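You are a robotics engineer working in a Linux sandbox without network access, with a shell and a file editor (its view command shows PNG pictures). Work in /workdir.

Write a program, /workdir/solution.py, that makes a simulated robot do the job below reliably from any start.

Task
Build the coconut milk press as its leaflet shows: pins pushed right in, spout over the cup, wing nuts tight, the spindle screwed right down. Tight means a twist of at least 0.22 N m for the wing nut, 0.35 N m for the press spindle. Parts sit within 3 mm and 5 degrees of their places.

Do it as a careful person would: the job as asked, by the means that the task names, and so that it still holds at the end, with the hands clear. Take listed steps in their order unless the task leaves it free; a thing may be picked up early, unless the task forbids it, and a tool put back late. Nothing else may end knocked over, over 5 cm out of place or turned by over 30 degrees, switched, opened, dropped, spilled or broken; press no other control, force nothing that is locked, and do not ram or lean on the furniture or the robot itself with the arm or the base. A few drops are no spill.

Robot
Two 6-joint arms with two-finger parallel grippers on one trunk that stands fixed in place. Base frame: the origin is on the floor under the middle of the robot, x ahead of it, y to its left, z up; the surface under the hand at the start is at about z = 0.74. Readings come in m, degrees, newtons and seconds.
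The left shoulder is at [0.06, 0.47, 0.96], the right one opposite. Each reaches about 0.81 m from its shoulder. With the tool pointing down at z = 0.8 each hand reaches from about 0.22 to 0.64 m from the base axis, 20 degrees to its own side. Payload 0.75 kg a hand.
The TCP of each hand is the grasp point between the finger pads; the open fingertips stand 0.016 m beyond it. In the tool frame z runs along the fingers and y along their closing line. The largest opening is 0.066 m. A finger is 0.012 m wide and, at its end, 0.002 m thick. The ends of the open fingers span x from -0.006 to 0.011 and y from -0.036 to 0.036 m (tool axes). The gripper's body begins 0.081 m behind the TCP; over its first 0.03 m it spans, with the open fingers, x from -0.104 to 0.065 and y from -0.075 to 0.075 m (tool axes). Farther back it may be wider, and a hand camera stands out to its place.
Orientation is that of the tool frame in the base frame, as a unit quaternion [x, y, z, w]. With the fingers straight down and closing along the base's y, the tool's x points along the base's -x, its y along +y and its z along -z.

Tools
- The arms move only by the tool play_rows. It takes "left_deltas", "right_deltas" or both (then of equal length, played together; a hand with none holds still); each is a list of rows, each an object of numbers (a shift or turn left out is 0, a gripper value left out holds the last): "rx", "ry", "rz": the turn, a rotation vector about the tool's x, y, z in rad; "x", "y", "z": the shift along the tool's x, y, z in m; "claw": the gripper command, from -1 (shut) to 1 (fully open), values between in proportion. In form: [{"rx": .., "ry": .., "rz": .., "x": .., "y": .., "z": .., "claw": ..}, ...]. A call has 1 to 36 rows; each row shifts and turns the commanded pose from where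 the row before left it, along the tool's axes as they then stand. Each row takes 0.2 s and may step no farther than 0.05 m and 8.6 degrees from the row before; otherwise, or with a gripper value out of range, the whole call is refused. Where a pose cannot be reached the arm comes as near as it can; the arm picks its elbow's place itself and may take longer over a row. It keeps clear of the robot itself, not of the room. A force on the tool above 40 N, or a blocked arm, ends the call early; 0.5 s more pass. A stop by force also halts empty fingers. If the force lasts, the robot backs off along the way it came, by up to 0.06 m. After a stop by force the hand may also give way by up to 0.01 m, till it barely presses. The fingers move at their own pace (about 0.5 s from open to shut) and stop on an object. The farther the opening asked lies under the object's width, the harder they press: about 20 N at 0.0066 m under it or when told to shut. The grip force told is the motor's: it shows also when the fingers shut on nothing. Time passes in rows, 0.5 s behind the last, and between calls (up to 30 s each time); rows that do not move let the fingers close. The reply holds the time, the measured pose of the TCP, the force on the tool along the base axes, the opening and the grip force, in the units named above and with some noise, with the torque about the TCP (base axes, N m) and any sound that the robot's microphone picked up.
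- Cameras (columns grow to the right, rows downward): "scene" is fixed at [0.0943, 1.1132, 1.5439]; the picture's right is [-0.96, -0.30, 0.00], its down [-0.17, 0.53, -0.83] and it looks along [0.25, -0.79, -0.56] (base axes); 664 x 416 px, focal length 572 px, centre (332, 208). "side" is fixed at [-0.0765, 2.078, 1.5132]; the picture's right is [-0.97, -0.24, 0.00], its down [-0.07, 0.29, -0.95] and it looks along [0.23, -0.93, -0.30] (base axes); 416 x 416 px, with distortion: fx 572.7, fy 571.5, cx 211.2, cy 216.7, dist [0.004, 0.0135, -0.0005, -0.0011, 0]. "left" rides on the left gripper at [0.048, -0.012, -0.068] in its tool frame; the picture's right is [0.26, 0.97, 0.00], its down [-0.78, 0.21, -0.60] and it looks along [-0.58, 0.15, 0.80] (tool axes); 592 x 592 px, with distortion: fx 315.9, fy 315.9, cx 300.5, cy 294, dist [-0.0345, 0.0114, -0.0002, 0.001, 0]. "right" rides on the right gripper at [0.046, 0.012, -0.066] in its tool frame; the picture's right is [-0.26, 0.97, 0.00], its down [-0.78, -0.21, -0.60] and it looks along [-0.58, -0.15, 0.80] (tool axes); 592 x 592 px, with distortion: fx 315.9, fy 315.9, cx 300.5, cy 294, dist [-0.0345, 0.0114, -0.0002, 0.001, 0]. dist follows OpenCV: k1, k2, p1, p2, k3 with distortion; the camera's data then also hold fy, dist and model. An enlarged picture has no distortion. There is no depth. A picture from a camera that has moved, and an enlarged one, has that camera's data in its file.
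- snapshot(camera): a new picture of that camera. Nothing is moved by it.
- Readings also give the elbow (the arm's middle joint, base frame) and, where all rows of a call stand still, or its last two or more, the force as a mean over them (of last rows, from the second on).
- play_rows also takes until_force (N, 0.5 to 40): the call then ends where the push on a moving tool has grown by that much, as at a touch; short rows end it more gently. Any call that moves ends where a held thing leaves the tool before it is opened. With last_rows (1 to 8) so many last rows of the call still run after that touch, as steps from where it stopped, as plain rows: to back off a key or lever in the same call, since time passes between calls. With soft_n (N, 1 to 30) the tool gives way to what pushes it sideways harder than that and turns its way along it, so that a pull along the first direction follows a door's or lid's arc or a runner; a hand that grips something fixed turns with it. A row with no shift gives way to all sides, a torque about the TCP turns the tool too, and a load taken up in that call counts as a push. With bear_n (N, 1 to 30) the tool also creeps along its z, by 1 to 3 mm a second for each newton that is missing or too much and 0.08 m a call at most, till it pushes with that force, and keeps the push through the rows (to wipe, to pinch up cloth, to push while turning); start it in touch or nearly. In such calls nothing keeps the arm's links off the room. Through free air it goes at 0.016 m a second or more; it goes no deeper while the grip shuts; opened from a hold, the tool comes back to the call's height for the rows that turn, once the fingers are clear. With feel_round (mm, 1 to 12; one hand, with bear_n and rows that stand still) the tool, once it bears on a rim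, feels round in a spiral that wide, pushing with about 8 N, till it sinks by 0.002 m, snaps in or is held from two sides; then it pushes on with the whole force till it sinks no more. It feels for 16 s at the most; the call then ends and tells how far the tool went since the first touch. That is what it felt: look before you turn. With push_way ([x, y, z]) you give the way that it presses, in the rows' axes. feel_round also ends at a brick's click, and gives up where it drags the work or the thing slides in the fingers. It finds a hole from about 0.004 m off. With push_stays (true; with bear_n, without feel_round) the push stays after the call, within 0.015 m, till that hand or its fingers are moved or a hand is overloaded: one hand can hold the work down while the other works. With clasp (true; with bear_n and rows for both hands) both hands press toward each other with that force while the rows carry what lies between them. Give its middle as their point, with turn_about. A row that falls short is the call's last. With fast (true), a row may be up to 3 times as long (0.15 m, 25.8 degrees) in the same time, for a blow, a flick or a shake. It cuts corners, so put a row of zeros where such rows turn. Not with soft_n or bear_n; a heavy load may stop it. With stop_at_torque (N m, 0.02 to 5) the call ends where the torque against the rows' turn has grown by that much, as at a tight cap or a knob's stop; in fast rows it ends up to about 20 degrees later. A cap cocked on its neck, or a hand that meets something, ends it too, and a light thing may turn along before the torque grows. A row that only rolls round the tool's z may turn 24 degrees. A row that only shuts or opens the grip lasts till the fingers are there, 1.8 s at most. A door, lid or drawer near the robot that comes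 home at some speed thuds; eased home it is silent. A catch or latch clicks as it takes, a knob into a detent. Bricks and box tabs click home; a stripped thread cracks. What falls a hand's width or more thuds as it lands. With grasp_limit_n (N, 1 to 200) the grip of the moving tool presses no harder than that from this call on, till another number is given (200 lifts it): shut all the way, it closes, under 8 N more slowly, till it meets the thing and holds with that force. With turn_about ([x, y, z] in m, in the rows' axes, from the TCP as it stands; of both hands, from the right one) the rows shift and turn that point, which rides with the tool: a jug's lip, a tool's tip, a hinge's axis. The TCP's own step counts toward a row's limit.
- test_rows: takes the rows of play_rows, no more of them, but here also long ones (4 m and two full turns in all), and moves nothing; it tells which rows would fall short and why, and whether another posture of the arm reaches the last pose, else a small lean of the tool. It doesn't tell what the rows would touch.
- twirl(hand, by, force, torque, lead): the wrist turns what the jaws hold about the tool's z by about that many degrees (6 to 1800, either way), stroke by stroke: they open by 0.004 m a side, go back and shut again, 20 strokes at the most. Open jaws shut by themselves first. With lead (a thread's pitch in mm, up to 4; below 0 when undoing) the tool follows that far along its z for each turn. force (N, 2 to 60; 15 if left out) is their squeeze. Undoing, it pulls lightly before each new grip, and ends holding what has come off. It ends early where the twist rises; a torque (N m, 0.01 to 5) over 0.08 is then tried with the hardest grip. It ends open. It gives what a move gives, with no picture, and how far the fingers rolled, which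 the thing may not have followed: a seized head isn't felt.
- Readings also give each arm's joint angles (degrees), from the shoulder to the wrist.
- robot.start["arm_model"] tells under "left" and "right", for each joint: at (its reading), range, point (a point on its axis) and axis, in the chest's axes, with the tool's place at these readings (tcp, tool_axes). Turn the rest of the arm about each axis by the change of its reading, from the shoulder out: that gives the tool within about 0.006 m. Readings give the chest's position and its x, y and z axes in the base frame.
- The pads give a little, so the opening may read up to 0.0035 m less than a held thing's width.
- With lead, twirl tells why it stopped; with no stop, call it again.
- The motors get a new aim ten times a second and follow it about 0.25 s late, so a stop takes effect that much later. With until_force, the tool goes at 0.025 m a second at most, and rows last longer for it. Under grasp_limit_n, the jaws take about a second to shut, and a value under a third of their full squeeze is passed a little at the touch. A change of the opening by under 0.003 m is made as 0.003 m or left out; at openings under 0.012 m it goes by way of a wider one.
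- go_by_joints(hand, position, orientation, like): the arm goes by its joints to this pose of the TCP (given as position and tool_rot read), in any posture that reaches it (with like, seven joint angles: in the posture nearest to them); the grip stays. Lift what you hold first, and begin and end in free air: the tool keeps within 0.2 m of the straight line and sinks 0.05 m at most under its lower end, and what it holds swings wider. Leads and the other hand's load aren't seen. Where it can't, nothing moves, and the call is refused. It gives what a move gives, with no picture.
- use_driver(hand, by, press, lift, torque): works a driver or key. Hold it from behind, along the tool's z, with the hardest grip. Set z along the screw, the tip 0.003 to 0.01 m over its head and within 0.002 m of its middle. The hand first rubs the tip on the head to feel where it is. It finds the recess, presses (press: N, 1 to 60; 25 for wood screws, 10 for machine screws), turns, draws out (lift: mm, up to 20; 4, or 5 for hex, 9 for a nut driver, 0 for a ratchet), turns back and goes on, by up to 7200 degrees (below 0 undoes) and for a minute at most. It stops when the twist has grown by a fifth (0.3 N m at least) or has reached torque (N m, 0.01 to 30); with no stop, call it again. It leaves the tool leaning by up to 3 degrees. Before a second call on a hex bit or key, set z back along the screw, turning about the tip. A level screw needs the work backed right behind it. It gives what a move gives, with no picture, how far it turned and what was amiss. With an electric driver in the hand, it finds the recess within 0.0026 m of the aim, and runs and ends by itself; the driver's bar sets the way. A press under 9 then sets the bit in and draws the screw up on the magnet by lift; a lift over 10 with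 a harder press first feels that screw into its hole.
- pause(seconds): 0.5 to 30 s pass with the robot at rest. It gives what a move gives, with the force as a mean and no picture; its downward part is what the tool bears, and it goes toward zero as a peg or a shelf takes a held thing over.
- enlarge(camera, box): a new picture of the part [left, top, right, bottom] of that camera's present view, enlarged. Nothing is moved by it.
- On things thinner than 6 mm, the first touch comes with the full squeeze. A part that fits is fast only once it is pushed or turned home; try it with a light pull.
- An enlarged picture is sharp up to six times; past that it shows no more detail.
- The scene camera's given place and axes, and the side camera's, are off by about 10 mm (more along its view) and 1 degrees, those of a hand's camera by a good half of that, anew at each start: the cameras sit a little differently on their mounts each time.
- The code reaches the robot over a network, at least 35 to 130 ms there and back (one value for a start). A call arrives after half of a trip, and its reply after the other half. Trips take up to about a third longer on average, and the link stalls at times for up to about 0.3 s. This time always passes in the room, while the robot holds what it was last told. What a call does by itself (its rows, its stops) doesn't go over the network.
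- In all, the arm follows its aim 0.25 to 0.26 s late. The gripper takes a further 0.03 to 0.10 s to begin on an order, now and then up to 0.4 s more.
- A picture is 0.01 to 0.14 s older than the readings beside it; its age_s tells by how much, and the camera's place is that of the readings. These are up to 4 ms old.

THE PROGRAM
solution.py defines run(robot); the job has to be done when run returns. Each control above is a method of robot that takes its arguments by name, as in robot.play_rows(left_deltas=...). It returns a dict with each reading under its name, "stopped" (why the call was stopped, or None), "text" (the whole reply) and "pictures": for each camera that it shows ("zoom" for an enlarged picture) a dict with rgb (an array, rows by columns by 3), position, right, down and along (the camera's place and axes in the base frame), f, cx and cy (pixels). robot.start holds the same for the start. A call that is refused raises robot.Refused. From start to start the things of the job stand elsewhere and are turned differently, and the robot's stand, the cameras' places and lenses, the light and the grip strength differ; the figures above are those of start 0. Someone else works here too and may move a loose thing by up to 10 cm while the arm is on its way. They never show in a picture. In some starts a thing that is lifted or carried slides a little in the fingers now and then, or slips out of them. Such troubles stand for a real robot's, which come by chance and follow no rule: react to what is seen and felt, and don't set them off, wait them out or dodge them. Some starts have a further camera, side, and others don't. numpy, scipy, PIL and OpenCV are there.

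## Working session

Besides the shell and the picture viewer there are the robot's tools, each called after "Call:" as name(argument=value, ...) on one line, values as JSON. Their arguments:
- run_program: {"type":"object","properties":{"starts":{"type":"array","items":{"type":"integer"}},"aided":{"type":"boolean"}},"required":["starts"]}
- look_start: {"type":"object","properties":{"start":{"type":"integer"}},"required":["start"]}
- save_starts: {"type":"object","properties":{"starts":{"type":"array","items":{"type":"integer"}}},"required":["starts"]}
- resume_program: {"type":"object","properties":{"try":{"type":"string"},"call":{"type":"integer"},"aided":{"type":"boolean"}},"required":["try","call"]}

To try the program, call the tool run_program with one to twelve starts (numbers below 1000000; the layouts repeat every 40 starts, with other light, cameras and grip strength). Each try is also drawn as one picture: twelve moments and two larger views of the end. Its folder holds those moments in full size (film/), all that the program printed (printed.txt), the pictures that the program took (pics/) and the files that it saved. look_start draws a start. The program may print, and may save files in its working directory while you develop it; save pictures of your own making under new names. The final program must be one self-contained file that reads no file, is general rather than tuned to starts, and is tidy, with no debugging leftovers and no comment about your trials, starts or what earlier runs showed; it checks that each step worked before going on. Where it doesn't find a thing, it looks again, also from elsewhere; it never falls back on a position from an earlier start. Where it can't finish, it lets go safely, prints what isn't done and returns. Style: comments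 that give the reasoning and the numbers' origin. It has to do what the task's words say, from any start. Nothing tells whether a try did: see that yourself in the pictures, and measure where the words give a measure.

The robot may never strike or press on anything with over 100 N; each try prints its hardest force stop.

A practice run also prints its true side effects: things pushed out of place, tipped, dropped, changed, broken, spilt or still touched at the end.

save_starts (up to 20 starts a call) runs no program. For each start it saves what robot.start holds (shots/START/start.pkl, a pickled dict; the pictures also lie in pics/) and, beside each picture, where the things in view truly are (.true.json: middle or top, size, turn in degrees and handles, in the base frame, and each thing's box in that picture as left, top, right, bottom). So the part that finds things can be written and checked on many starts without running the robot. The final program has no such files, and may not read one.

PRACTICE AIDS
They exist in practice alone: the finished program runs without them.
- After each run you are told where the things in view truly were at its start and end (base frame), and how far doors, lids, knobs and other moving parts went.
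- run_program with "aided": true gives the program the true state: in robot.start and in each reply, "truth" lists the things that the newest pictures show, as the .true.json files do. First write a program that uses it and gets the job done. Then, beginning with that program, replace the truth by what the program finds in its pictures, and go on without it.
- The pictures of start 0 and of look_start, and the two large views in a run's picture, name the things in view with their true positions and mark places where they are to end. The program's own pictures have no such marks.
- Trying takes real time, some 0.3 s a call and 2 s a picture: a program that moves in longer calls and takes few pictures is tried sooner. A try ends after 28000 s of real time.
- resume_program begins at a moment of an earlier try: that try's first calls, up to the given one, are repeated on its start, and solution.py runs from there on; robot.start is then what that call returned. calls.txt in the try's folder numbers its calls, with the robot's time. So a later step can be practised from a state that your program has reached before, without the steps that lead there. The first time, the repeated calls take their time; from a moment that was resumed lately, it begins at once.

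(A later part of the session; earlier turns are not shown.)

```bash
cd /workdir; cat src/40_arm.py src/50_rig.py
```

```text
# ---------------------------------------------------------------- the arms
# Lengths and limits are those of robot.start["arm_model"]; its third joint is locked.

UPPER, ELBOW_SET, FORE, HAND = np.hypot(0.3, 0.06), np.arctan2(0.06, 0.3), 0.3, 0.1997
LOWEST = np.array([-175, -104, 2, -175, -105, -175]) * DEG
HIGHEST = np.array([175, 70, 178, 175, 126, 175]) * DEG
WIDEST = 0.066
# Friction, from hysteresis loops of these arms: degrees by which each joint trails its command,
# the same for each N m of its load, and degrees by which it hangs low for each N m.
LAG = np.array([0.23, 0.0, 0.0, 0.06, 0.06, 0.1])
LAG_BY_LOAD = np.array([0, 0.1, 0.105, 0, 0, 0])
DROOP = np.array([0, 0.165, 0.15, 0.5, 0.5, 0])


def spin(a, i, j):
    """Rotation matrices that turn axis i toward axis j by the angles a."""
    R = np.zeros(np.shape(a) + (3, 3))
    R[..., 3 - i - j, 3 - i - j] = 1
    R[..., i, i] = R[..., j, j] = np.cos(a)
    R[..., j, i] = np.sin(a)
    R[..., i, j] = -R[..., j, i]
    return R


class Chain:
    """An arm at the joint angles q (one set or many): tool pose T, joint axes and points on them."""

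    def __init__(self, shoulder, q):
        q = np.moveaxis(np.asarray(q, float), -1, 0)
        waist = spin(q[0], 0, 1)
        fore = waist @ spin(q[1] + q[2], 2, 0)
        rolled = fore @ spin(q[3], 0, 1)
        R = rolled @ spin(q[4], 2, 0) @ spin(q[5], 0, 1)
        self.elbow = shoulder + UPPER * (waist @ spin(q[1] + ELBOW_SET, 2, 0))[..., 2]
        self.wrist = self.elbow + FORE * fore[..., 2]
        self.T = np.zeros(R.shape[:-2] + (4, 4))
        self.T[..., :3, :3], self.T[..., :3, 3], self.T[..., 3, 3] = R, self.wrist + HAND * R[..., 2], 1
        self.axes = np.stack([waist[..., 2], waist[..., 1], waist[..., 1], fore[..., 2], rolled[..., 1], R[..., 2]], -2)
        self.shoulder = shoulder + 0 * self.elbow
        self.points = np.stack([self.shoulder] * 2 + [self.elbow] + [self.wrist] * 3, -2)

    def jacobian(self, point):
        return np.vstack([cross(self.axes, point - self.points).T, self.axes.T])

    def load(self):
        """Gravity's torque on each joint (N m), from rough masses; it only scales fitted terms."""
        masses = ((0.8, (self.shoulder + self.elbow) / 2, 2), (0.75, (self.elbow + self.wrist) / 2, 4),
                  (0.85, self.wrist + 0.075 * self.axes[..., 5, :], 6))
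        return sum(9.81 * m * (cross(c[..., None, :] - self.points, -Z) * self.axes).sum(-1) * (np.arange(6) < n)
                   for m, c, n in masses)

    def balls(self):
        """Balls that fill the upper arm and the forearm."""
        t = np.linspace(0, 1, 7)[:, None]
        links = [a[..., None, :] * (1 - t) + b[..., None, :] * t
                 for a, b in ((self.shoulder, self.elbow), (self.elbow, self.wrist))]
        centres = np.concatenate([links[0][..., 3:6, :], links[1]], -2)
        return np.concatenate([centres, np.full(centres.shape[:-1] + (1,), 0.042)], -1)


def joints_for(shoulder, T):
    """Joint angles for tool poses, NaN out of reach. The wrist is always bent the same way, so that
    no move has to pass through a straight wrist."""
    w = T[..., :3, 3] - HAND * T[..., :3, 2] - shoulder
    with np.errstate(invalid="ignore"):
        bend = np.arccos(((w * w).sum(-1) - UPPER ** 2 - FORE ** 2) / (2 * UPPER * FORE))
    waist = np.arctan2(w[..., 1], w[..., 0])
    lean = (np.arctan2(np.hypot(w[..., 0], w[..., 1]), w[..., 2])
            - np.arctan2(FORE * np.sin(bend), UPPER + FORE * np.cos(bend)))
    M = np.swapaxes(spin(waist, 0, 1) @ spin(lean + bend, 2, 0), -1, -2) @ T[..., :3, :3]
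    return np.stack([waist, lean - ELBOW_SET, bend + ELBOW_SET, np.arctan2(M[..., 1, 2], M[..., 0, 2]),
                     np.arccos(np.clip(M[..., 2, 2], -1, 1)), np.arctan2(M[..., 2, 1], -M[..., 2, 0])], -1)


def strain(q):
    """How awkward a posture is: 0 when easy, infinite when out of bounds. Near a stretched elbow
    or a straight wrist a small move of the tool takes a large one of the joints."""
    def nearing(room, hard, soft):
        with np.errstate(invalid="ignore"):
            return np.where(room > hard * DEG, np.clip((soft * DEG - room) / ((soft - hard) * DEG), 0, 1) ** 2, np.inf)

    # Seen from the wrist, the case on the gripper's back stands 47 degrees off the tool's axis.
    case_to_forearm = np.arccos(-0.731 * np.sin(q[..., 4]) * np.cos(q[..., 5]) - 0.682 * np.cos(q[..., 4]))
    return (nearing(np.minimum(q - LOWEST, HIGHEST - q).min(-1), 3, 16) + 2 * nearing(q[..., 2] - ELBOW_SET, 14, 50)
            + 2 * nearing(q[..., 4], 8, 32) + nearing(case_to_forearm, 36, 50))


def told_place(picture):
    """A camera's pose as the robot tells it."""
    axes = np.column_stack([picture[k] for k in ("right", "down", "along")])
    return pose(rot(cv2.Rodrigues(axes)[0]), picture["position"])


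class Trouble(Exception):
    """A step went wrong; the text says what was seen or felt."""


class Arm:
    """One arm: what its motors read, where it truly is, and how to get it somewhere exactly.

    Callers deal in true poses. The motors' readings q differ from the true joint angles by
    offsets and sag, which are calibrated from pictures. The command (aim) in turn has to lead the
    readings by each joint's friction, and by a remainder (trim) that is learnt along the way.
    """

    def __init__(self, rig, name):
        self.rig, self.name = rig, name
        self.side = 1 if name == "left" else -1
        self.shoulder = np.array([0.06, 0.47 * self.side, 0.96])
        self.offsets, self.sag = np.zeros(6), np.zeros(6)
        self.trim, self.sense = np.zeros(6), np.zeros(6)
        self.held, self.adrift = None, True
        start = rig.robot.start
        self.read(start)
        self.aim = self.q.copy()
        self.lens = start["pictures"][name]
        self.told_mount = self.mount = self.first_mount = inv(self.T) @ told_place(self.lens)

    def read(self, reply):
        a = np.array(reply[f"{self.name}_joint angles"])[[0, 1, 3, 4, 5, 6]] * DEG
        q = a * [-self.side, 1, 1, -self.side, 1, -self.side]
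        # The angles come rounded to 0.1 degrees; the position is finer and makes up for that.
        chain = Chain(self.shoulder, q)
        J = chain.jacobian(chain.T[:3, 3])[:3]
        self.q = q + J.T @ np.linalg.solve(J @ J.T + 0.01 * np.eye(3), reply[f"{self.name}_position"] - chain.T[:3, 3])
        self.force = np.array(reply.get(f"{self.name}_mean force", reply[f"{self.name}_contact_force"]))
        self.moment = np.array(reply[f"{self.name}_moment"])
        self.width = reply[f"{self.name}_grip_width"]

    def errors(self, q):
        return self.offsets + self.sag * Chain(self.shoulder, q).load()

    def chain(self, q=None):
        q = self.q if q is None else q
        return Chain(self.shoulder, q + self.errors(q))

    @property
    def T(self):
        return self.chain().T

    @property
    def opening(self):
        """The grip's width in whole mm."""
        return int(np.clip(round(self.width / MM), 0, WIDEST / MM))

    def posture(self, T, rough=False):
        """Readings that would put the tool at these true poses."""
        q = joints_for(self.shoulder, np.asarray(T))
        return q - (self.offsets if rough else self.errors(q - self.offsets))

    def balls(self, q=None, opening=None):
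        """Balls that fill the arm, the hand and what it holds, in one posture or many."""
        chain = self.chain(q)
        balls = [chain.balls(), placed(chain.T, hand_balls(self.opening if opening is None else opening))]
        if self.held:
            balls.append(placed(chain.T @ self.held.local, self.held.kind.balls))
        return np.concatenate(balls, -2)

    def blinds(self, q=None):
        """The solids of the arm, as they stand in a camera's way: the fingers first."""
        chain = self.chain(q)
        links = ((chain.shoulder, chain.elbow), (chain.elbow, chain.wrist))
        return ([(fingers_shape(self.opening), chain.T, 0.7 * MM), (BODY, chain.T, 0)]
                + [(LINK, frame(b - a, chain.axes[1], a), 0) for a, b in links])

    def rows(self, aims):
        """Rows through these commands, split where a step is too long for one row."""
        rows = []
        for aim in aims:
            for n in range(1, 200):
                T = Chain(self.shoulder, np.linspace(self.aim, aim, n + 1)).T
                steps = [np.r_[D[:3, 3], rotvec(D)] for D in (inv(a) @ b for a, b in zip(T, T[1:]))]
                if all(norm(s[:3]) < 0.049 and norm(s[3:]) < 8.5 * DEG for s in steps):
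                    break
            rows += [dict(zip(("x", "y", "z", "rx", "ry", "rz"), map(float, s))) for s in steps]
            self.aim = aim
        return rows

    def play(self, rows, **options):
        for i in range(0, len(rows), 36):
            reply = self.rig.call("play_rows", **{f"{self.name}_deltas": rows[i:i + 36]}, **options)
            if reply["stopped"]:
                self.aim, self.sense, self.adrift = self.q.copy(), np.zeros(6), True
                raise Trouble(f"the {self.name} arm stopped: {reply['stopped']}")

    def take_aim(self):
        """In free air, tell the arm a command outright, so that its command is known again."""
        aim = self.lead(self.q[None])[0]
        T = Chain(self.shoulder, aim).T
        v = rotvec(T)
        self.rig.call("go_by_joints", hand=self.name, position=T[:3, 3].tolist(),
                      orientation=[*(unit(v) * np.sin(norm(v) / 2)).tolist(), float(np.cos(norm(v) / 2))])
        self.aim, self.adrift = aim, False

    def lead(self, path, share=0.8):
        """Commands that draw the joints along a path of readings. A little less than the whole
        friction is allowed for: falling short is easier to mend than overshooting."""
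        load = Chain(self.shoulder, path).load()
        aims, before = [], self.q
        for q, lag, droop in zip(path, (LAG + LAG_BY_LOAD * np.abs(load)) * DEG, DROOP * load * DEG):
            self.sense = np.clip(self.sense + (q - before) / (0.05 * DEG), -1, 1)
            aims.append(q + self.trim - droop + share * self.sense * lag)
            before = q
        return aims

    def paced(self, path, step):
        """Points on a finely given path of readings, at most so far apart, easing in and out."""
        if not np.isfinite(path).all() or (path < LOWEST).any() or (path > HIGHEST).any():
            raise Trouble(f"a move is out of the {self.name} arm's reach")
        T = Chain(self.shoulder, path).T
        turns = np.arccos(np.clip((np.einsum("nij,nij->n", T[1:, :3, :3], T[:-1, :3, :3]) - 1) / 2, -1, 1))
        effort = np.max([norm(np.diff(T[:, :3, 3], axis=0), axis=1) / step, turns / (7.5 * DEG),
                         np.abs(np.diff(path, axis=0)).max(1) / (12 * DEG)], 0)
        along = np.r_[0, np.cumsum(effort + 1e-9)]
        n = int(np.ceil(along[-1] + (along[-1] > 1.5)))
        pace = np.minimum(np.minimum(np.arange(n), np.arange(n)[::-1]) + 0.5, 1)
        marks = np.cumsum(pace) / pace.sum() * along[-1]
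        return np.column_stack([np.interp(marks, along, q) for q in path.T])

    def run(self, *paths, step=0.035):
        """Go along finely given paths of readings, slowing down between them."""
        self.play(self.rows(self.lead(np.vstack([self.paced(path, step) for path in paths]))))

    def line(self, T, step=0.02, about=(0, 0, 0)):
        """Move straight to a true pose; the tool's point 'about' keeps to the line."""
        A, B = self.T @ shift(*about), T @ shift(*about)
        way = change(A, B)
        n = int(norm(way[:3]) / 0.005 + norm(way[3:]) / (3 * DEG)) + 1
        poses = [nudged(A, way * k / n) @ shift(*-np.array(about)) for k in range(n + 1)]
        self.run(np.unwrap(self.posture(poses), axis=0), step=step)

    def trace(self, poses, **options):
        """One row for each of these true poses."""
        path = np.unwrap(self.posture(poses), axis=0)
        if not np.isfinite(path).all():
            raise Trouble(f"a move is out of the {self.name} arm's reach")
        self.play(self.rows(self.lead(path)), **options)

    def relax(self):
        """Take the push off what the tool is touching: command it to where it is."""
        self.sense = np.zeros(6)
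        self.play(self.rows(self.lead(self.q[None])))

    def settle(self, T, about=(0, 0, 0), within=0.6 * MM, slack=None, tries=8):
        """In free air, creep on till the tool's point 'about' is where T puts it. An error along
        the direction 'slack' counts little. Gives the error that is left."""
        goal = self.posture(T)
        for k in range(tries + 1):
            miss = change(self.T, T, about)
            if slack is not None:
                miss[:3] -= 0.7 * slack * (miss[:3] @ slack)
            left = max(norm(miss[:3]), 0.05 * norm(miss[3:]))
            if left < within * (1 + k / tries) or k == tries or not np.isfinite(goal).all():
                return left
            error, sense = goal - self.q, self.sense
            self.trim += 0.6 * np.clip(error * (error * sense > 0), -DEG, DEG)
            aim = self.lead(goal[None])[0]
            # The robot passes over very small changes of a command; a little roll makes it attend.
            roll = np.eye(6)[5] * 2 * DEG
            self.play(self.rows([aim + roll, aim - roll, aim]))

    def grip(self, width, **options):
        self.play([{"claw": float(np.clip(2 * width / WIDEST - 1, -1, 1))}], **options)


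# ---------------------------------------------------------------- both arms in the room

MARGIN = 0.025  # room kept on the way; the arm cuts corners by less than that


class Rig:
    """Both arms, the things that they know of, and safe ways between those."""

    def __init__(self, robot):
        self.robot = robot
        self.arms = [Arm(self, name) for name in HANDS]
        self.things = [obstacle("robot's platform", -500, 175, -800, 800, 0, 840)]

    def call(self, method, **arguments):
        try:
            reply = getattr(self.robot, method)(**arguments)
        except self.robot.Refused as refusal:
            raise Trouble(f"{method} was refused: {refusal}") from None
        if method != "enlarge":
            for arm in self.arms:
                arm.read(reply)
        return reply

    def other(self, arm):
        return self.arms[arm is self.arms[0]]

    def standing(self, skip=()):
        return [t for t in self.things if t not in skip and t.anchor not in self.arms]

    def top(self, points, inset=0.0):
        """Height of the level top under each point: the table's, a board's or the base plate's."""
        points = np.asarray(points)
        heights = np.full(points.shape[:-1], TABLE)
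        for thing in self.things:
            if thing.kind in TOPS:
                low, high, height = TOPS[thing.kind]
                local = carry(inv(thing.T), points)[..., :2]
                heights[((local > low + inset) & (local < high - inset)).all(-1)] = TABLE + height
        return heights

    def room(self, balls, skip=(), arm=None):
        """The least gap, 40 mm at most, that each set of balls leaves to the table, to the standing
        things and, if an arm is named, to that arm."""
        centres, radii = balls[..., :3].reshape(-1, 3), balls[..., 3].ravel()
        gap = np.minimum(centres[:, 2] - TABLE, radii + 0.04)
        for thing in self.standing(skip):
            T = thing.T
            corners = carry(T, thing.shape.corners)
            near = np.flatnonzero(centres[:, 2] - gap < corners[:, 2].max())
            outside = np.maximum(corners.min(0) - centres[near], centres[near] - corners.max(0)).max(1)
            near = near[outside < gap[near]]
            if len(near):
                gap[near] = np.minimum(gap[near], thing.shape.gap((centres[near] - T[:3, 3]) @ T[:3, :3]))
        if arm:
            others = arm.balls()
            others = others[others[:, 3] > 0.008]
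            others = np.vstack([others, [*arm.T[:3, 3], 0.02 + arm.width / 2]])
            # The robot keeps its arms farther apart than they need to be.
            gap = np.minimum(gap, (cdist(centres, others[:, :3]) - others[:, 3]).min(1) - 0.015)
        return (gap - radii).reshape(balls.shape[:-1]).min(-1)

    def route(self, arm, goal):
        """Corners of a way, straight in the joints, on which the arm keeps its margin."""
        start, other = arm.q, self.other(arm)
        ends = arm.chain(np.array([start, goal])).T[:, :3, 3]
        end_room = self.room(arm.balls(np.array([start, goal])), arm=other)
        if end_room[1] < 0:
            return None

        def raised(q):
            T = arm.chain(q).T
            inward = unit((arm.shoulder - T[:3, 3]) * [1, 1, 0])
            return arm.posture([moved(T, up * Z + back * inward) for up in (0.04, 0.09, 0.15, 0.24) for back in (0, 0.05, 0.12)])

        firsts, lasts = raised(start), raised(goal)
        stops = np.vstack([start, goal, firsts, lasts, raised((start + goal) / 2), self.rest(arm)])
        good = np.flatnonzero(np.isfinite(strain(stops[2:]))) + 2
        ways = [(0, 1)] + [(0, i, 1) for i in good] + [(0, i, j, 1) for i in good[good < 14] for j in good[good >= 14]]
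        ways += [(0, i, len(stops) - 1, j, 1) for i in good[good < 14] for j in good[(good >= 14) & (good < 26)]]

        @functools.cache
        def length(i, j):
            return np.abs((stops[i] - stops[j]) * [0.5, 0.5, 0.4, 0.2, 0.2, 0.12]).sum() + 0.05

        @functools.cache
        def free(i, j):
            path = np.linspace(stops[i], stops[j], int(length(i, j) / 0.025) + 2)
            far = norm(arm.chain(path).T[:, None, :3, 3] - ends, axis=2)
            # The margin tapers off toward ends that lie nearer than that to something.
            need = np.minimum(MARGIN, (end_room - 2 * MM + 0.15 * far).min(1))
            return np.isfinite(strain(path[1:-1])[far[1:-1, 0] > 0.05]).all() and (self.room(arm.balls(path), arm=other) >= need).all()

        for way in sorted(ways, key=lambda way: sum(map(length, way, way[1:]))):
            if all(map(free, way, way[1:])):
                return stops[list(way)]
        return None

    def rest(self, arm):
        """The posture in which an arm is out of the other's way: high up on its own side."""
        return arm.posture(frame(-Z + 0.3 * X, Y, (0.33, 0.47 * arm.side, 1.1)))

    def travel(self, arm, goal, make_way=True):
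        if arm.adrift:
            arm.take_aim()
        corners = self.route(arm, goal)
        if corners is None and make_way:
            self.park(self.other(arm))
            corners = self.route(arm, goal)
        if corners is None:
            raise Trouble(f"the {arm.name} arm has no free way")
        arm.run(*(np.linspace(a, b, 30) for a, b in zip(corners, corners[1:])))

    def park(self, arm):
        if np.abs(arm.q - self.rest(arm)).max() > 5 * DEG:
            self.travel(arm, self.rest(arm), make_way=False)
```

```bash
cd /workdir; cat src/55_eyes.py; cat src/60_find.py
```

```text
# ---------------------------------------------------------------- looking and measuring

SIGHT = unit([-0.24, 0, 0.97])  # the middle of what a hand's camera sees beside its fingers (tool axes)


class Eyes:
    """Aims the hand cameras, calibrates the arms by them, and measures where things are."""

    def __init__(self, rig):
        self.rig = rig
        self.sightings = []  # (arm, readings, pose in the camera, covariance, spell), of the base
        self.drawn = []
        self.spell = 0       # counts the places where the base has stood

    def look(self, arm, point=None, radius=0.0):
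        """An undistorted picture of the ball round a point, or of the camera's whole view."""
        whole = View(arm.lens, arm.T @ arm.mount)
        size = whole.limit[0] + 1
        middle, side = np.full(2, size / 2), size
        if point is not None:
            middle, depth = whole.project(point)
            side = np.clip(2 * radius * whole.f * norm(point - whole.eye) / depth ** 2, size / 6, size)
        corner = np.clip(middle - side / 2, 0, size - side)
        reply = self.rig.call("enlarge", camera=arm.name, box=[int(v) for v in (*corner, *(corner + side))])
        picture = reply["pictures"]["zoom"]
        # The arm may have crept on since its last reading; the picture tells where it is now.
        q = joints_for(arm.shoulder, told_place(picture) @ inv(arm.told_mount))
        if np.abs(q - arm.q).max() < 2 * DEG:
            arm.q = q
        view = View(picture, arm.T @ arm.mount)
        view.arm, view.q = arm, arm.q
        view.blinds = arm.blinds()[:1] + self.rig.other(arm).blinds()
        return view

    def blinds(self, thing):
        """The things that may hide this one."""
        return [(t.shape, t.T, -0.3 * MM) for t in self.rig.things if t is not thing and t.kind.balls is not None]

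    def unhidden(self, arm, q, things, point, radius):
        """The least share of each thing's edges near the point that the camera would see."""
        view = View(arm.lens, arm.chain(q).T @ arm.mount)
        view.blinds = arm.blinds(q)[:1] + self.rig.other(arm).blinds()
        shares = []
        for thing in things:
            points, seen = thing.shape.edges_from(carry(inv(thing.T), view.eye))
            points = carry(thing.T, points[seen])
            points = points[norm(points - point, axis=1) < radius][::3]
            shares.append(view.sees(points, blinds=self.blinds(thing)).sum() / (len(points) + 1))
        return min(shares, default=1.0)

    def watch(self, arms, point, radius, distance, slope, things=(), dislike=None):
        """Take a picture of the ball round a point, from about this distance and slope (degrees
        over the table), with whichever arm does that best. dislike(arm, postures, directions
        toward the camera) adds to the cost of the viewpoints."""
        rig, options = self.rig, []
        slopes, headings, fars = np.array(list(itertools.product(
            np.arange(15, 90, 12) * DEG, np.arange(0, 360, 15) * DEG, (0.8, 1, 1.3, 1.7, 2.2)))).T
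        toward = np.column_stack([np.cos(slopes) * np.cos(headings), np.cos(slopes) * np.sin(headings), np.sin(slopes)])
        rolls = spin(np.arange(8) * np.pi / 4, 0, 1) @ frame(SIGHT, Y)[:3, :3].T
        R = (spin(headings, 0, 1) @ spin(-np.pi / 2 - slopes, 2, 0))[:, None] @ rolls
        for arm in arms:
            T = np.tile(np.eye(4), R.shape[:2] + (1, 1))
            T[..., :3, :3] = R
            T[..., :3, 3] = (point + toward * (distance * fars)[:, None])[:, None] - R @ arm.mount[:3, 3]
            q = arm.posture(T)
            cost = (0.4 * strain(q) + np.nan_to_num(np.abs(q - arm.q) @ [0.3, 0.3, 0.2, 0.15, 0.15, 0.1])
                    + (1.5 * np.abs(np.log(fars)) + ((slopes / DEG - slope) / 30) ** 2)[:, None])
            if dislike:
                cost = cost + np.nan_to_num(dislike(arm, q, toward[:, None]))
            # A first sieve: the fingertips, the rail's ends and the case on the gripper's back.
            outposts = np.array([[0, 0, 0, 15], [0, 70, -94, 15], [0, -70, -94, 15], [-78, 0, -127, 31]]) * MM
            cost[rig.room(placed(T, outposts), arm=rig.other(arm)) < MARGIN] = np.inf
            best = np.arange(len(q)), cost.argmin(1)  # one roll for each place of the camera
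            q, cost = q[best], cost[best]
            order = [i for i in np.argsort(cost)[:100] if np.isfinite(cost[i])]
            if order:
                clear = rig.room(arm.balls(q[order]), arm=rig.other(arm)) > MARGIN
                options += [(cost[i], arm, q[i]) for i, ok in zip(order, clear) if ok]
            eye = (arm.T @ arm.mount)[:3, 3]
            if angle(point - eye, arm.T[:3, :3] @ SIGHT) + np.arctan2(radius, norm(point - eye)) < 22 * DEG:
                # It may as well stay where it is.
                cost = 1.5 * abs(np.log(norm(point - eye) / distance)) + ((90 - angle(eye - point, Z) / DEG - slope) / 30) ** 2
                options.append((cost - 0.3 + (dislike(arm, arm.q, unit(eye - point)) if dislike else 0), arm, None))
        rated = []
        for cost, arm, q in sorted(options, key=lambda o: o[0])[:60]:
            if len(rated) >= 3 and cost > sorted(r[0] for r in rated)[0]:
                break
            rated.append((cost + 5 * (1 - self.unhidden(arm, q, things, point, radius)), arm, q))
        for _, arm, q in sorted(rated, key=lambda r: r[0])[:6]:
            if q is None or rig.route(arm, q) is not None:
                if q is not None:
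                    rig.travel(arm, q)
                return self.look(arm, point, radius)
        raise Trouble("no camera can be brought to look there")

    def find_mount(self, arm):
        """The camera sits differently on its mount each time; the fingers in its picture tell how."""
        arm.grip(WIDEST)
        view = self.look(arm)
        view.C, view.blinds = arm.mount, []
        prior, fingers = Fit(np.eye(4), spread(6, 0.6)), fingers_shape(arm.opening)
        fit = refine(view, fingers, locate(view, fingers, [prior], tries=150, keep=6).T, prior, reach=8)
        if fit.score > 0.5:
            arm.mount = inv(fit.T) @ arm.mount
        arm.first_mount = arm.mount

    def sighted(self, view, fit):
        """Note where the base shows in a view, and fit the arms' errors to all such notes."""
        eye = lever(carry(fit.T, BASE.shape.middle) - view.eye)
        cov = fit.cov + eye @ spread(0.4, 0.15) @ eye.T  # what the arm's model leaves unexplained
        self.sightings.append((view.arm, view.q, inv(view.C) @ fit.T, cov, self.spell))
        return self.calibrate()

    def calibrate(self):
        """Least squares for each arm's joint offsets, sag and camera mount, and for the places of the
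        base, which lies flat on the table. Gives its last place and how ill the last note fits."""
        arms, middle = self.rig.arms, BASE.shape.middle
        # Spreads before any picture: offsets, sag for each N m, the mount after find_mount.
        spreads = np.r_[np.array([1.5, 1.5, 1.5, 3, 3, 3]) * DEG, np.array([1e-3, 0.1, 0.1, 1e-3, 0.5, 1e-3]) * DEG,
                        [0.4 * MM] * 3, [0.2 * DEG] * 3]
        spreads = np.r_[spreads, spreads, np.full(3 * (self.spell + 1), 10.0)]
        x, places = np.zeros(len(spreads)), {}
        for _ in range(7):
            for arm, own in zip(arms, x[:36].reshape(2, 18)):
                arm.offsets, arm.sag, arm.mount = own[:6], own[6:12], arm.first_mount @ pose(rot(own[15:]), own[12:15])
            information, pull = np.diag(spreads ** -2.0), -x / spreads ** 2
            for arm, q, seen, cov, spell in self.sightings:
                chain = arm.chain(q)
                C = chain.T @ arm.mount
                T = C @ seen
                if spell not in places:
                    places[spell] = pose(rot(heading(T[:3, 0]) * Z), (*T[:2, 3], TABLE))
                miss = change(T, places[spell], middle)
                J, i, j = np.zeros((6, len(x))), 18 * arms.index(arm), 36 + 3 * spell
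                joints = chain.jacobian(carry(T, middle))
                J[:, i:i + 18] = np.hstack([joints, joints * chain.load(),
                                            lever(carry(T, middle) - C[:3, 3]) @ np.kron(np.eye(2), C[:3, :3])])
                J[[0, 1, 5], [j, j + 1, j + 2]] = -1
                weight = np.linalg.inv(cov)
                misfit = miss @ weight @ miss
                weight /= 1 + misfit / 30 * (_ > 2)  # a wrong note must not bend the rest
                information += J.T @ weight @ J
                pull += J.T @ weight @ miss
            step = np.linalg.solve(information, pull)
            x[:36] += step[:36]
            for spell, T in places.items():
                dx, dy, yaw = step[36 + 3 * spell:][:3]
                places[spell] = nudged(T, np.array([dx, dy, 0, 0, 0, yaw]), carry(T, middle))
        self.doubt = np.linalg.inv(information)
        return places[self.spell], misfit

    def camera_doubt(self, view):
        """Covariance of a view's pose, about its eye, as far as the calibration has got."""
        arm, chain = view.arm, view.arm.chain(view.q)
        joints, i = chain.jacobian(view.eye), 18 * self.rig.arms.index(arm)
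        J = np.hstack([joints, joints * chain.load(), np.kron(np.eye(2), view.C[:3, :3])])
        return J @ self.doubt[i:i + 18, i:i + 18] @ J.T + spread(0.7, 0.2)


class Gauge:
    """A Kalman filter for the poses of a few things near a point, fed with pictures.

    The working arm is taken as exact, so that what is left of its error goes into the poses of the
    things that it is to reach. Each picture adds its camera's pose as a further unknown.
    """

    def __init__(self, eyes, arm, point, doubts):
        """doubts gives a covariance for each thing, relative to its anchor; anchors come first."""
        self.eyes, self.arm, self.point, self.things = eyes, arm, point, list(doubts)
        self.scores = {thing: 0.0 for thing in doubts}
        inherits = np.eye(len(doubts))
        for i, thing in enumerate(doubts):
            while isinstance(thing := thing.anchor, Thing):
                inherits[i] += [t is thing for t in doubts]
        A = np.kron(inherits, np.eye(6)) @ block_diag(*(lever(point - thing.middle) for thing in doubts))
        self.P = A @ block_diag(*doubts.values()) @ A.T

    def take(self, view):
        to_point = lever(self.point - view.eye)
        camera = spread(0.3, 0.08) if view.arm is self.arm else spread(2, 0.4)
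        P = block_diag(self.P, to_point @ camera @ to_point.T)
        for i, thing in enumerate(self.things):
            H = np.kron(np.eye(len(self.things) + 1)[i] - np.eye(len(self.things) + 1)[-1], np.eye(6))
            H = lever(thing.middle - self.point) @ H
            prior = Fit(thing.T, H @ P @ H.T)
            fit = locate(view, thing.shape, [prior], self.eyes.blinds(thing), tries=60)
            score = fit.score / thing.kind.clarity
            print('      v%d %s %s %.2f share %.2f' % (view.n, view.arm.name, thing.name, score, fit.share), change(prior.T, fit.T, thing.shape.middle) / np.repeat([MM, DEG], 3))
            self.eyes.drawn.append((view, thing.shape, inv(view.C) @ fit.T))
            if score < 0.45:
                continue
            self.scores[thing] = max(self.scores[thing], score)
            # The shapes are true to about 0.1 mm, which blurs above all the distance got from them.
            sight = (thing.middle - view.eye) * (0.002 + 0.1 * MM / thing.shape.size)
            floor = spread(0.1, 0.1) + block_diag(np.outer(sight, sight), np.zeros((3, 3)))
            firm, firmer = np.linalg.inv(prior.cov), np.linalg.inv(fit.cov)
            soften = np.linalg.inv(np.eye(6) + (firmer - firm) @ floor)
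            cov = np.linalg.inv(firm + soften @ (firmer - firm))
            gain = P @ H.T @ firm
            steps = (gain @ cov @ soften @ firmer @ change(prior.T, fit.T, thing.shape.middle)).reshape(-1, 6)
            P = P + gain @ (cov - prior.cov) @ gain.T
            for other, T in zip(self.things, [nudged(t.T, step, self.point) for t, step in zip(self.things, steps)]):
                other.T = T
            view.C = nudged(view.C, steps[-1], self.point)
        self.P = P[:-6, :-6]

    def doubt(self, a, b, way):
        """The largest standard deviation of a's place against b's, and its direction. Along the
        direction 'way' it counts half."""
        H = np.kron([(t is a) - (t is b) for t in self.things], np.eye(6))[:3]
        H = (np.eye(3) - 0.5 * np.outer(way, way)) @ H
        values, vectors = np.linalg.eigh(H @ self.P @ H.T)
        return np.sqrt(values[-1]), vectors[:, -1]

    def narrow(self, a, b, way, radius, enough, arms):
        """Take pictures across the direction of most doubt till a's place against b's is known."""
        for _ in range(3):
            doubt, direction = self.doubt(a, b, way)
            print('     doubt %.2f' % (doubt / MM), direction)
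            if doubt < enough:
                break
            self.take(self.eyes.watch(arms, self.point, radius, 0.22 + radius, 35, [a, b],
                                      lambda arm, q, toward: 4 * (toward @ direction) ** 2))
        return self.doubt(a, b, way)[0]


# ---------------------------------------------------------------- finding things

# Merits of a fit: beyond doubt even from afar, and good enough in a close-up.
SURE, LIKELY = 0.72, 0.55


def colour_mask(view, colour):
    """Red paint and brass lie on opposite sides of the wood's hue, whatever the brightness."""
    if "hue" not in view.cache:
        r, g, b = cv2.GaussianBlur(view.rgb.astype(np.float32), (0, 0), 1.2).transpose(2, 0, 1) + 8
        hue = 1.3 * (r - g) / (r + g) - (g - b) / (g + b)
        view.cache["hue"] = hue - np.clip(np.median(hue), -0.06, 0.06)  # takes out a colour cast
    return view.cache["hue"] > 0.2 if colour == "red" else view.cache["hue"] < -0.12


def patches(view, colour, height):
    """Patches of a colour, largest first, as (area in square metres, place if it lies at this height)."""
    mask = cv2.morphologyEx(colour_mask(view, colour).astype(np.uint8), cv2.MORPH_CLOSE, np.ones((5, 5), np.uint8))
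    _, _, stats, centres = cv2.connectedComponentsWithStats(mask)
    places = view.on_level(centres[1:], height)
    areas = stats[1:, cv2.CC_STAT_AREA] * (view.project(places)[1] / view.f) ** 2
    return sorted(zip(areas, places), key=lambda p: -p[0])


def lying(kind, rest, yaw, place):
    """The pose of a part in one of its rests, with its middle over a place on a level top."""
    T = turn(Z, yaw) @ rest
    return moved(T, place - carry(T, kind.shape.middle) * [1, 1, 0])


class Finder:
    """Finds the base, the boards and the loose parts, wherever they are."""

    def __init__(self, rig, eyes):
        self.rig, self.eyes = rig, eyes
        self.base = None

    def first_sight(self):
        """The base is the largest red thing on the table. The arms aren't calibrated yet."""
        left, right = self.rig.arms
        for arm, y in ((left, 0.05), (right, -0.05), (left, 0.25), (right, -0.25)):
            place = np.array([0.48, y, TABLE])
            for radius in (0.5, 0.18):
                view = self.eyes.watch([arm], place, radius, 0.42, 60)
                found = [p for area, p in patches(view, "red", TABLE + 0.02) if area > 0.01 and 0.2 < p[0] < 0.8]
                if not found:
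                    break
                place = found[0] - 0.02 * Z
            else:
                priors = [Fit(lying(BASE, np.eye(4), yaw, place), spread((10, 10, 15), (3, 3, 7)))
                          for yaw in np.arange(0, 360, 20) * DEG]
                fit = locate(view, BASE.shape, priors, tries=60)
                fit = refine(view, BASE.shape, fit.T, Fit(fit.T, spread(20, 5)))
                print('first', fit.score)
                if fit.score > 0.55:
                    self.base = Thing(BASE, self.eyes.sighted(view, fit)[0])
                    self.rig.things.append(self.base)
                    return
        raise Trouble("the base is nowhere to be seen")

    def calibrate(self, arm, off=3.0):
        """Look at the base, which may be so many mm off, from one more posture unlike those before."""
        eyes, base = self.eyes, self.base
        before = np.array([s[1] for s in eyes.sightings if s[0] is arm]).reshape(-1, 6)

        def dislike(_, q, toward):
            novelty = norm((q[..., None, :] - before) * [1, 1, 1, 1, 1, 0.5], axis=-1).min(-1, initial=1.4)
            return -1.5 * novelty + np.maximum(np.abs(q[..., 3]) - 1.5, 0)

        view = eyes.watch([arm], base.middle, 0.15, 0.33, 55, [base], dislike)
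        across = lever(base.middle - view.eye)
        prior = Fit(base.T, across @ eyes.camera_doubt(view) @ across.T + spread((off, off, 1), (0.3, 0.3, off / 2)))
        fit = locate(view, BASE.shape, [prior], eyes.blinds(base), tries=100, keep=4)
        fit = refine(view, BASE.shape, fit.T, Fit(fit.T, spread(20, 5)), eyes.blinds(base))
        print(arm.name, 'score %.2f' % fit.score, change(prior.T, fit.T, BASE.shape.middle) / np.repeat([MM, DEG], 3))
        if fit.score > LIKELY:
            base.T, misfit = eyes.sighted(view, fit)
        return fit.score > LIKELY

    def grounded(self, kind, T, eye):
        """The pose T slid along the line of sight till the part lies on what is under it."""
        corners = carry(T, kind.shape.corners)
        gap = (corners[:, 2] - self.rig.top(corners, 3 * MM)).min()
        sight = carry(T, kind.shape.middle) - eye
        return moved(T, sight * gap / -min(sight[2], -0.3 * norm(sight)))

    def pin_down(self, view, kind, T, blinds, off=3.0, turned_by=6.0, tries=30):
        """Fit a loose thing near the pose T, which is so many mm and degrees in doubt. Parts may
        lean on the edge of a board, so their tilt is left open too."""
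        shape, lean = kind.shape, 6.0 if kind in PARTS else 0.4
        for again in (False, True):
            prior = Fit(T, spread((off, off, 2 if again else 4), (lean, lean, turned_by)))
            fit = refine(view, shape, T, prior, blinds, 4) if again else locate(view, shape, [prior], blinds, tries)
            T = self.grounded(kind, fit.T, view.eye) if kind in PARTS else pose(rot(heading(fit.T[:3, 0]) * Z), (*fit.T[:2, 3], TABLE))
        if kind not in PARTS:
            fit.T = T
        if kind.colour:  # edges alone are too little to go by
            inside = carry(fit.T, kind.paint)
            u, v = np.round(view.project(inside[view.sees(inside, blinds=blinds)])[0]).astype(int).T
            fit.score *= min(1, 0.5 + colour_mask(view, kind.colour)[v, u].sum() / (len(u) + 0.1))
        fit.eye, fit.score = view.eye, fit.score / kind.clarity
        return fit

    def hits(self, view, kind, rests, places, reach):
        """Coarse search: each rest at each yaw is slid over the picture round each place.
        Gives the best response and pose for each place and rest."""
        shape, hits = kind.shape, []
        for place in places:
            zoom = view.f / view.project(place)[1]
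            level = int(np.clip(np.log2(shape.size * zoom / 14), 0, 3))
            half = np.full(2, min(int(reach * zoom / 2 ** level) + 1, view.SLIDE))
            for rest in rests:
                period = 360 // len(kind.symmetries) if abs(rest[2, 2]) > 0.99 else 360
                best = (0, None)
                yaws = np.arange(0, period, 15 if shape.size < 0.05 or period < 20 else 7.5)
                for yaw in (np.arange(-30, 31, 5) if kind is LEAFLET else yaws) * DEG:  # that faces the robot
                    T = lying(kind, rest, yaw, place)
                    trace = Trace(view, shape, T, None, 80)
                    if trace.share > 0.3 and len(trace) > 12:
                        response = view.slide(trace.uv, trace.normals, level, half)
                        if response.max() > best[0]:
                            middle = carry(T, shape.middle)
                            step = (np.array(np.unravel_index(response.argmax(), response.shape))[::-1] - half) * 2 ** level
                            best = response.max(), moved(T, view.on_level(view.project(middle)[0] + step, middle[2]) - middle)
                if best[0]:
                    hits.append(best)
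        return sorted(hits, key=lambda hit: -hit[0])

    def guesses(self, view, kind, thorough, near=None):
        """Likely poses of a kind in a view, or only near a place. Unless the search is thorough,
        only the usual rests are tried, and only where the kind's colour shows."""
        size = kind.shape.size
        reach = float(np.clip(0.9 * size, 0.03, 0.06))
        if near is not None:
            places, reach = np.array([near]), 0.015
        elif kind.colour and not thorough:
            places = [p for area, p in patches(view, kind.colour, TABLE + 0.012) if 0.06 < area / size ** 2 < 4]
            places, reach = np.reshape(places, (-1, 3)), min(0.5 * size, 0.04)
        else:
            places = np.array([(x, y, TABLE) for x in np.arange(0.24, 0.92, 1.4 * reach) for y in np.arange(-0.7, 0.7, 1.4 * reach)])
        leaflet = [(t.shape, t.T, -5 * MM) for t in self.found(LEAFLET)]
        places = places[view.sees(places + 0.01 * Z, blinds=leaflet) & (places[:, 0] > (0.6 if kind is LEAFLET else 0.2))]
        rests = [np.eye(4)]
        if kind in PARTS:
            places[:, 2] = self.rig.top(places)
            heights = np.array([carry(rest, kind.weight)[2] for rest in kind.rests])
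            if thorough or not kind.stands:
                rests = [r for r, height in zip(kind.rests, heights) if thorough or height < 1.6 * heights.min()]
        if kind is POST:  # it stands only in a holder
            rests = [rest for rest in rests if abs(rest[2, 2]) < 0.5]
        poses = [T for _, T in self.hits(view, kind, rests, places, reach) if not self.taken(kind, T, view.eye)]
        poses = poses[:4 * kind.count + 2 * len(rests)]
        for board in self.found(FRAME_BOARD):
            for holder in HOLDERS.get(kind, []):
                fits = [refine(view, kind.shape, board.T @ T, Fit(board.T @ T, spread(3, (1, 1, 4))), reach=10) for T in holder]
                poses += [fit.T for fit in sorted(fits, key=lambda fit: -fit.score)[:2] if fit.score > 0.3]
        return poses

    def found(self, kind):
        return [t for t in self.rig.things if t.kind is kind]

    def taken(self, kind, T, eye):
        """Whether a thing so placed would be in a known one, or is just that one seen amiss."""
        if kind not in PARTS:
            return any(norm(t.middle - carry(T, kind.shape.middle)) < 0.18 for t in self.rig.things if t.kind in TOPS)
        points = carry(T, 0.8 * kind.balls[:, :3] + 0.2 * kind.shape.middle)
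        covered = np.zeros(len(points), bool)
        for thing in self.rig.things:
            if thing.kind in (*PARTS, LEAFLET) and norm(thing.middle - points[0]) < 2 * kind.shape.size + thing.shape.size + 0.1:
                back = inv(thing.T)
                if (thing.shape.gap(carry(back, points)) < -1.5 * MM).mean() > 0.15:
                    return True
                covered |= thing.shape.hides(carry(back, eye), carry(back, points + 0.03 * unit(points - eye)), 1.5 * MM)
        return covered.mean() > 0.6

    def leads(self, view, kind, thorough, near=None):
        """Fits of a kind in a view, the best first."""
        blinds = self.eyes.blinds(None)
        fits = [self.pin_down(view, kind, T, blinds, 3 + 20 * kind.shape.size) for T in self.guesses(view, kind, thorough, near)]
        return sorted((fit for fit in fits if fit.share > 0.5), key=lambda fit: -fit.merit)

    def close_up(self, kind, T, arms=None):
        """Look closely at where a part is thought to be; gives the best fit there."""
        guess = Thing(kind, T)
        view = self.eyes.watch(arms or self.rig.arms, guess.middle, guess.shape.size + 0.02, 0.17 + guess.shape.size, 60, [guess])
        fits = [self.pin_down(view, kind, T, self.eyes.blinds(None), 4, tries=60)]
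        if fits[0].merit < SURE or kind is NUT:  # a nut's rests look alike from afar
            fits += self.leads(view, kind, not kind.stands, guess.middle)[:1]
        return max(fits, key=lambda fit: fit.merit)

    def search(self, views, kind, thorough=False):
        """Add what is missing of a kind to the known things, if the views show it."""
        def adopt(fit):
            if self.missing([kind]) and not self.taken(kind, fit.T, fit.eye):
                self.rig.things.append(Thing(kind, fit.T))

        leads = []
        for view in views:
            if self.missing([kind]):
                t0 = time.time()
                leads += (new := self.leads(view, kind, thorough))
                print(kind.name, '%.1fs' % (time.time() - t0), [(round(float(f.merit), 2), (carry(f.T, kind.shape.middle) * 1e3).astype(int).tolist()) for f in new[:4]])
                for fit in new:
                    if fit.merit > SURE:
                        adopt(fit)
        tried = []
        for fit in sorted(leads, key=lambda fit: -fit.merit):
            middle = carry(fit.T, kind.shape.middle)
            if (self.missing([kind]) and fit.merit > 0.45 and len(tried) <= kind.count
                    and all(norm(middle - p) > 0.02 for p in tried) and not self.taken(kind, fit.T, fit.eye)):
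                tried.append(middle)
                fit = self.close_up(kind, fit.T) if kind in PARTS else fit
                print('  close', kind.name, round(fit.merit, 2))
                if fit.merit > LIKELY:
                    adopt(fit)

    def missing(self, kinds):
        return [kind for kind in kinds if len(self.found(kind)) < kind.count]

    def tour(self, places, radius, slope):
        return [self.eyes.watch([self.rig.arms[y < 0]], np.array([x, y, TABLE]), radius, 0.5, slope) for x, y in places]

    def find(self, kinds, near=None):
        """Search the table, ever more closely and from other sides, till all of these kinds are found."""
        fine = [(0.36, 0.42), (0.62, 0.42), (0.6, 0.18), (0.36, 0.16), (0.36, -0.12), (0.6, -0.14), (0.6, -0.4), (0.36, -0.4)]
        rounds = [([(0.47, 0.32), (0.47, -0.27)], 0.26, 65, False), (fine, 0.18, 75, False), ([], 0, 0, True), (fine, 0.18, 50, True)]
        if near is not None:
            rounds.insert(0, ([near[:2]], 0.16, 70, True))
        views = []
        for places, radius, slope, thorough in rounds:
            if self.missing(kinds):
                views = self.tour(places, radius, slope) or views
                for kind in kinds:
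                    self.search(views, kind, thorough)
        return not self.missing(kinds)

    def survey(self):
        """Calibrate the arms and find everything. Till then the arms keep above the tallest part
        (a post on its board) and above the leaflet, which stands at the back."""
        rig = self.rig
        unknown = [obstacle("table's load", 180, 1000, -900, 900, 0, 920), obstacle("table's back", 620, 1000, -900, 900, 0, 1010)]
        rig.things += unknown
        for arm in rig.arms:
            self.eyes.find_mount(arm)
        self.first_sight()
        for arm in rig.arms * 4:
            self.calibrate(arm)
        for arm in rig.arms:
            if self.missing([LEAFLET]):
                self.search([self.eyes.watch([arm], np.array([0.78, self.base.middle[1], 0.87]), 0.3, 0.6, 45)], LEAFLET)
        self.find((FRAME_BOARD, BASKET_BOARD, *PARTS))
        rig.things.remove(unknown[0])
        if self.found(LEAFLET):
            rig.things.remove(unknown[1])
```

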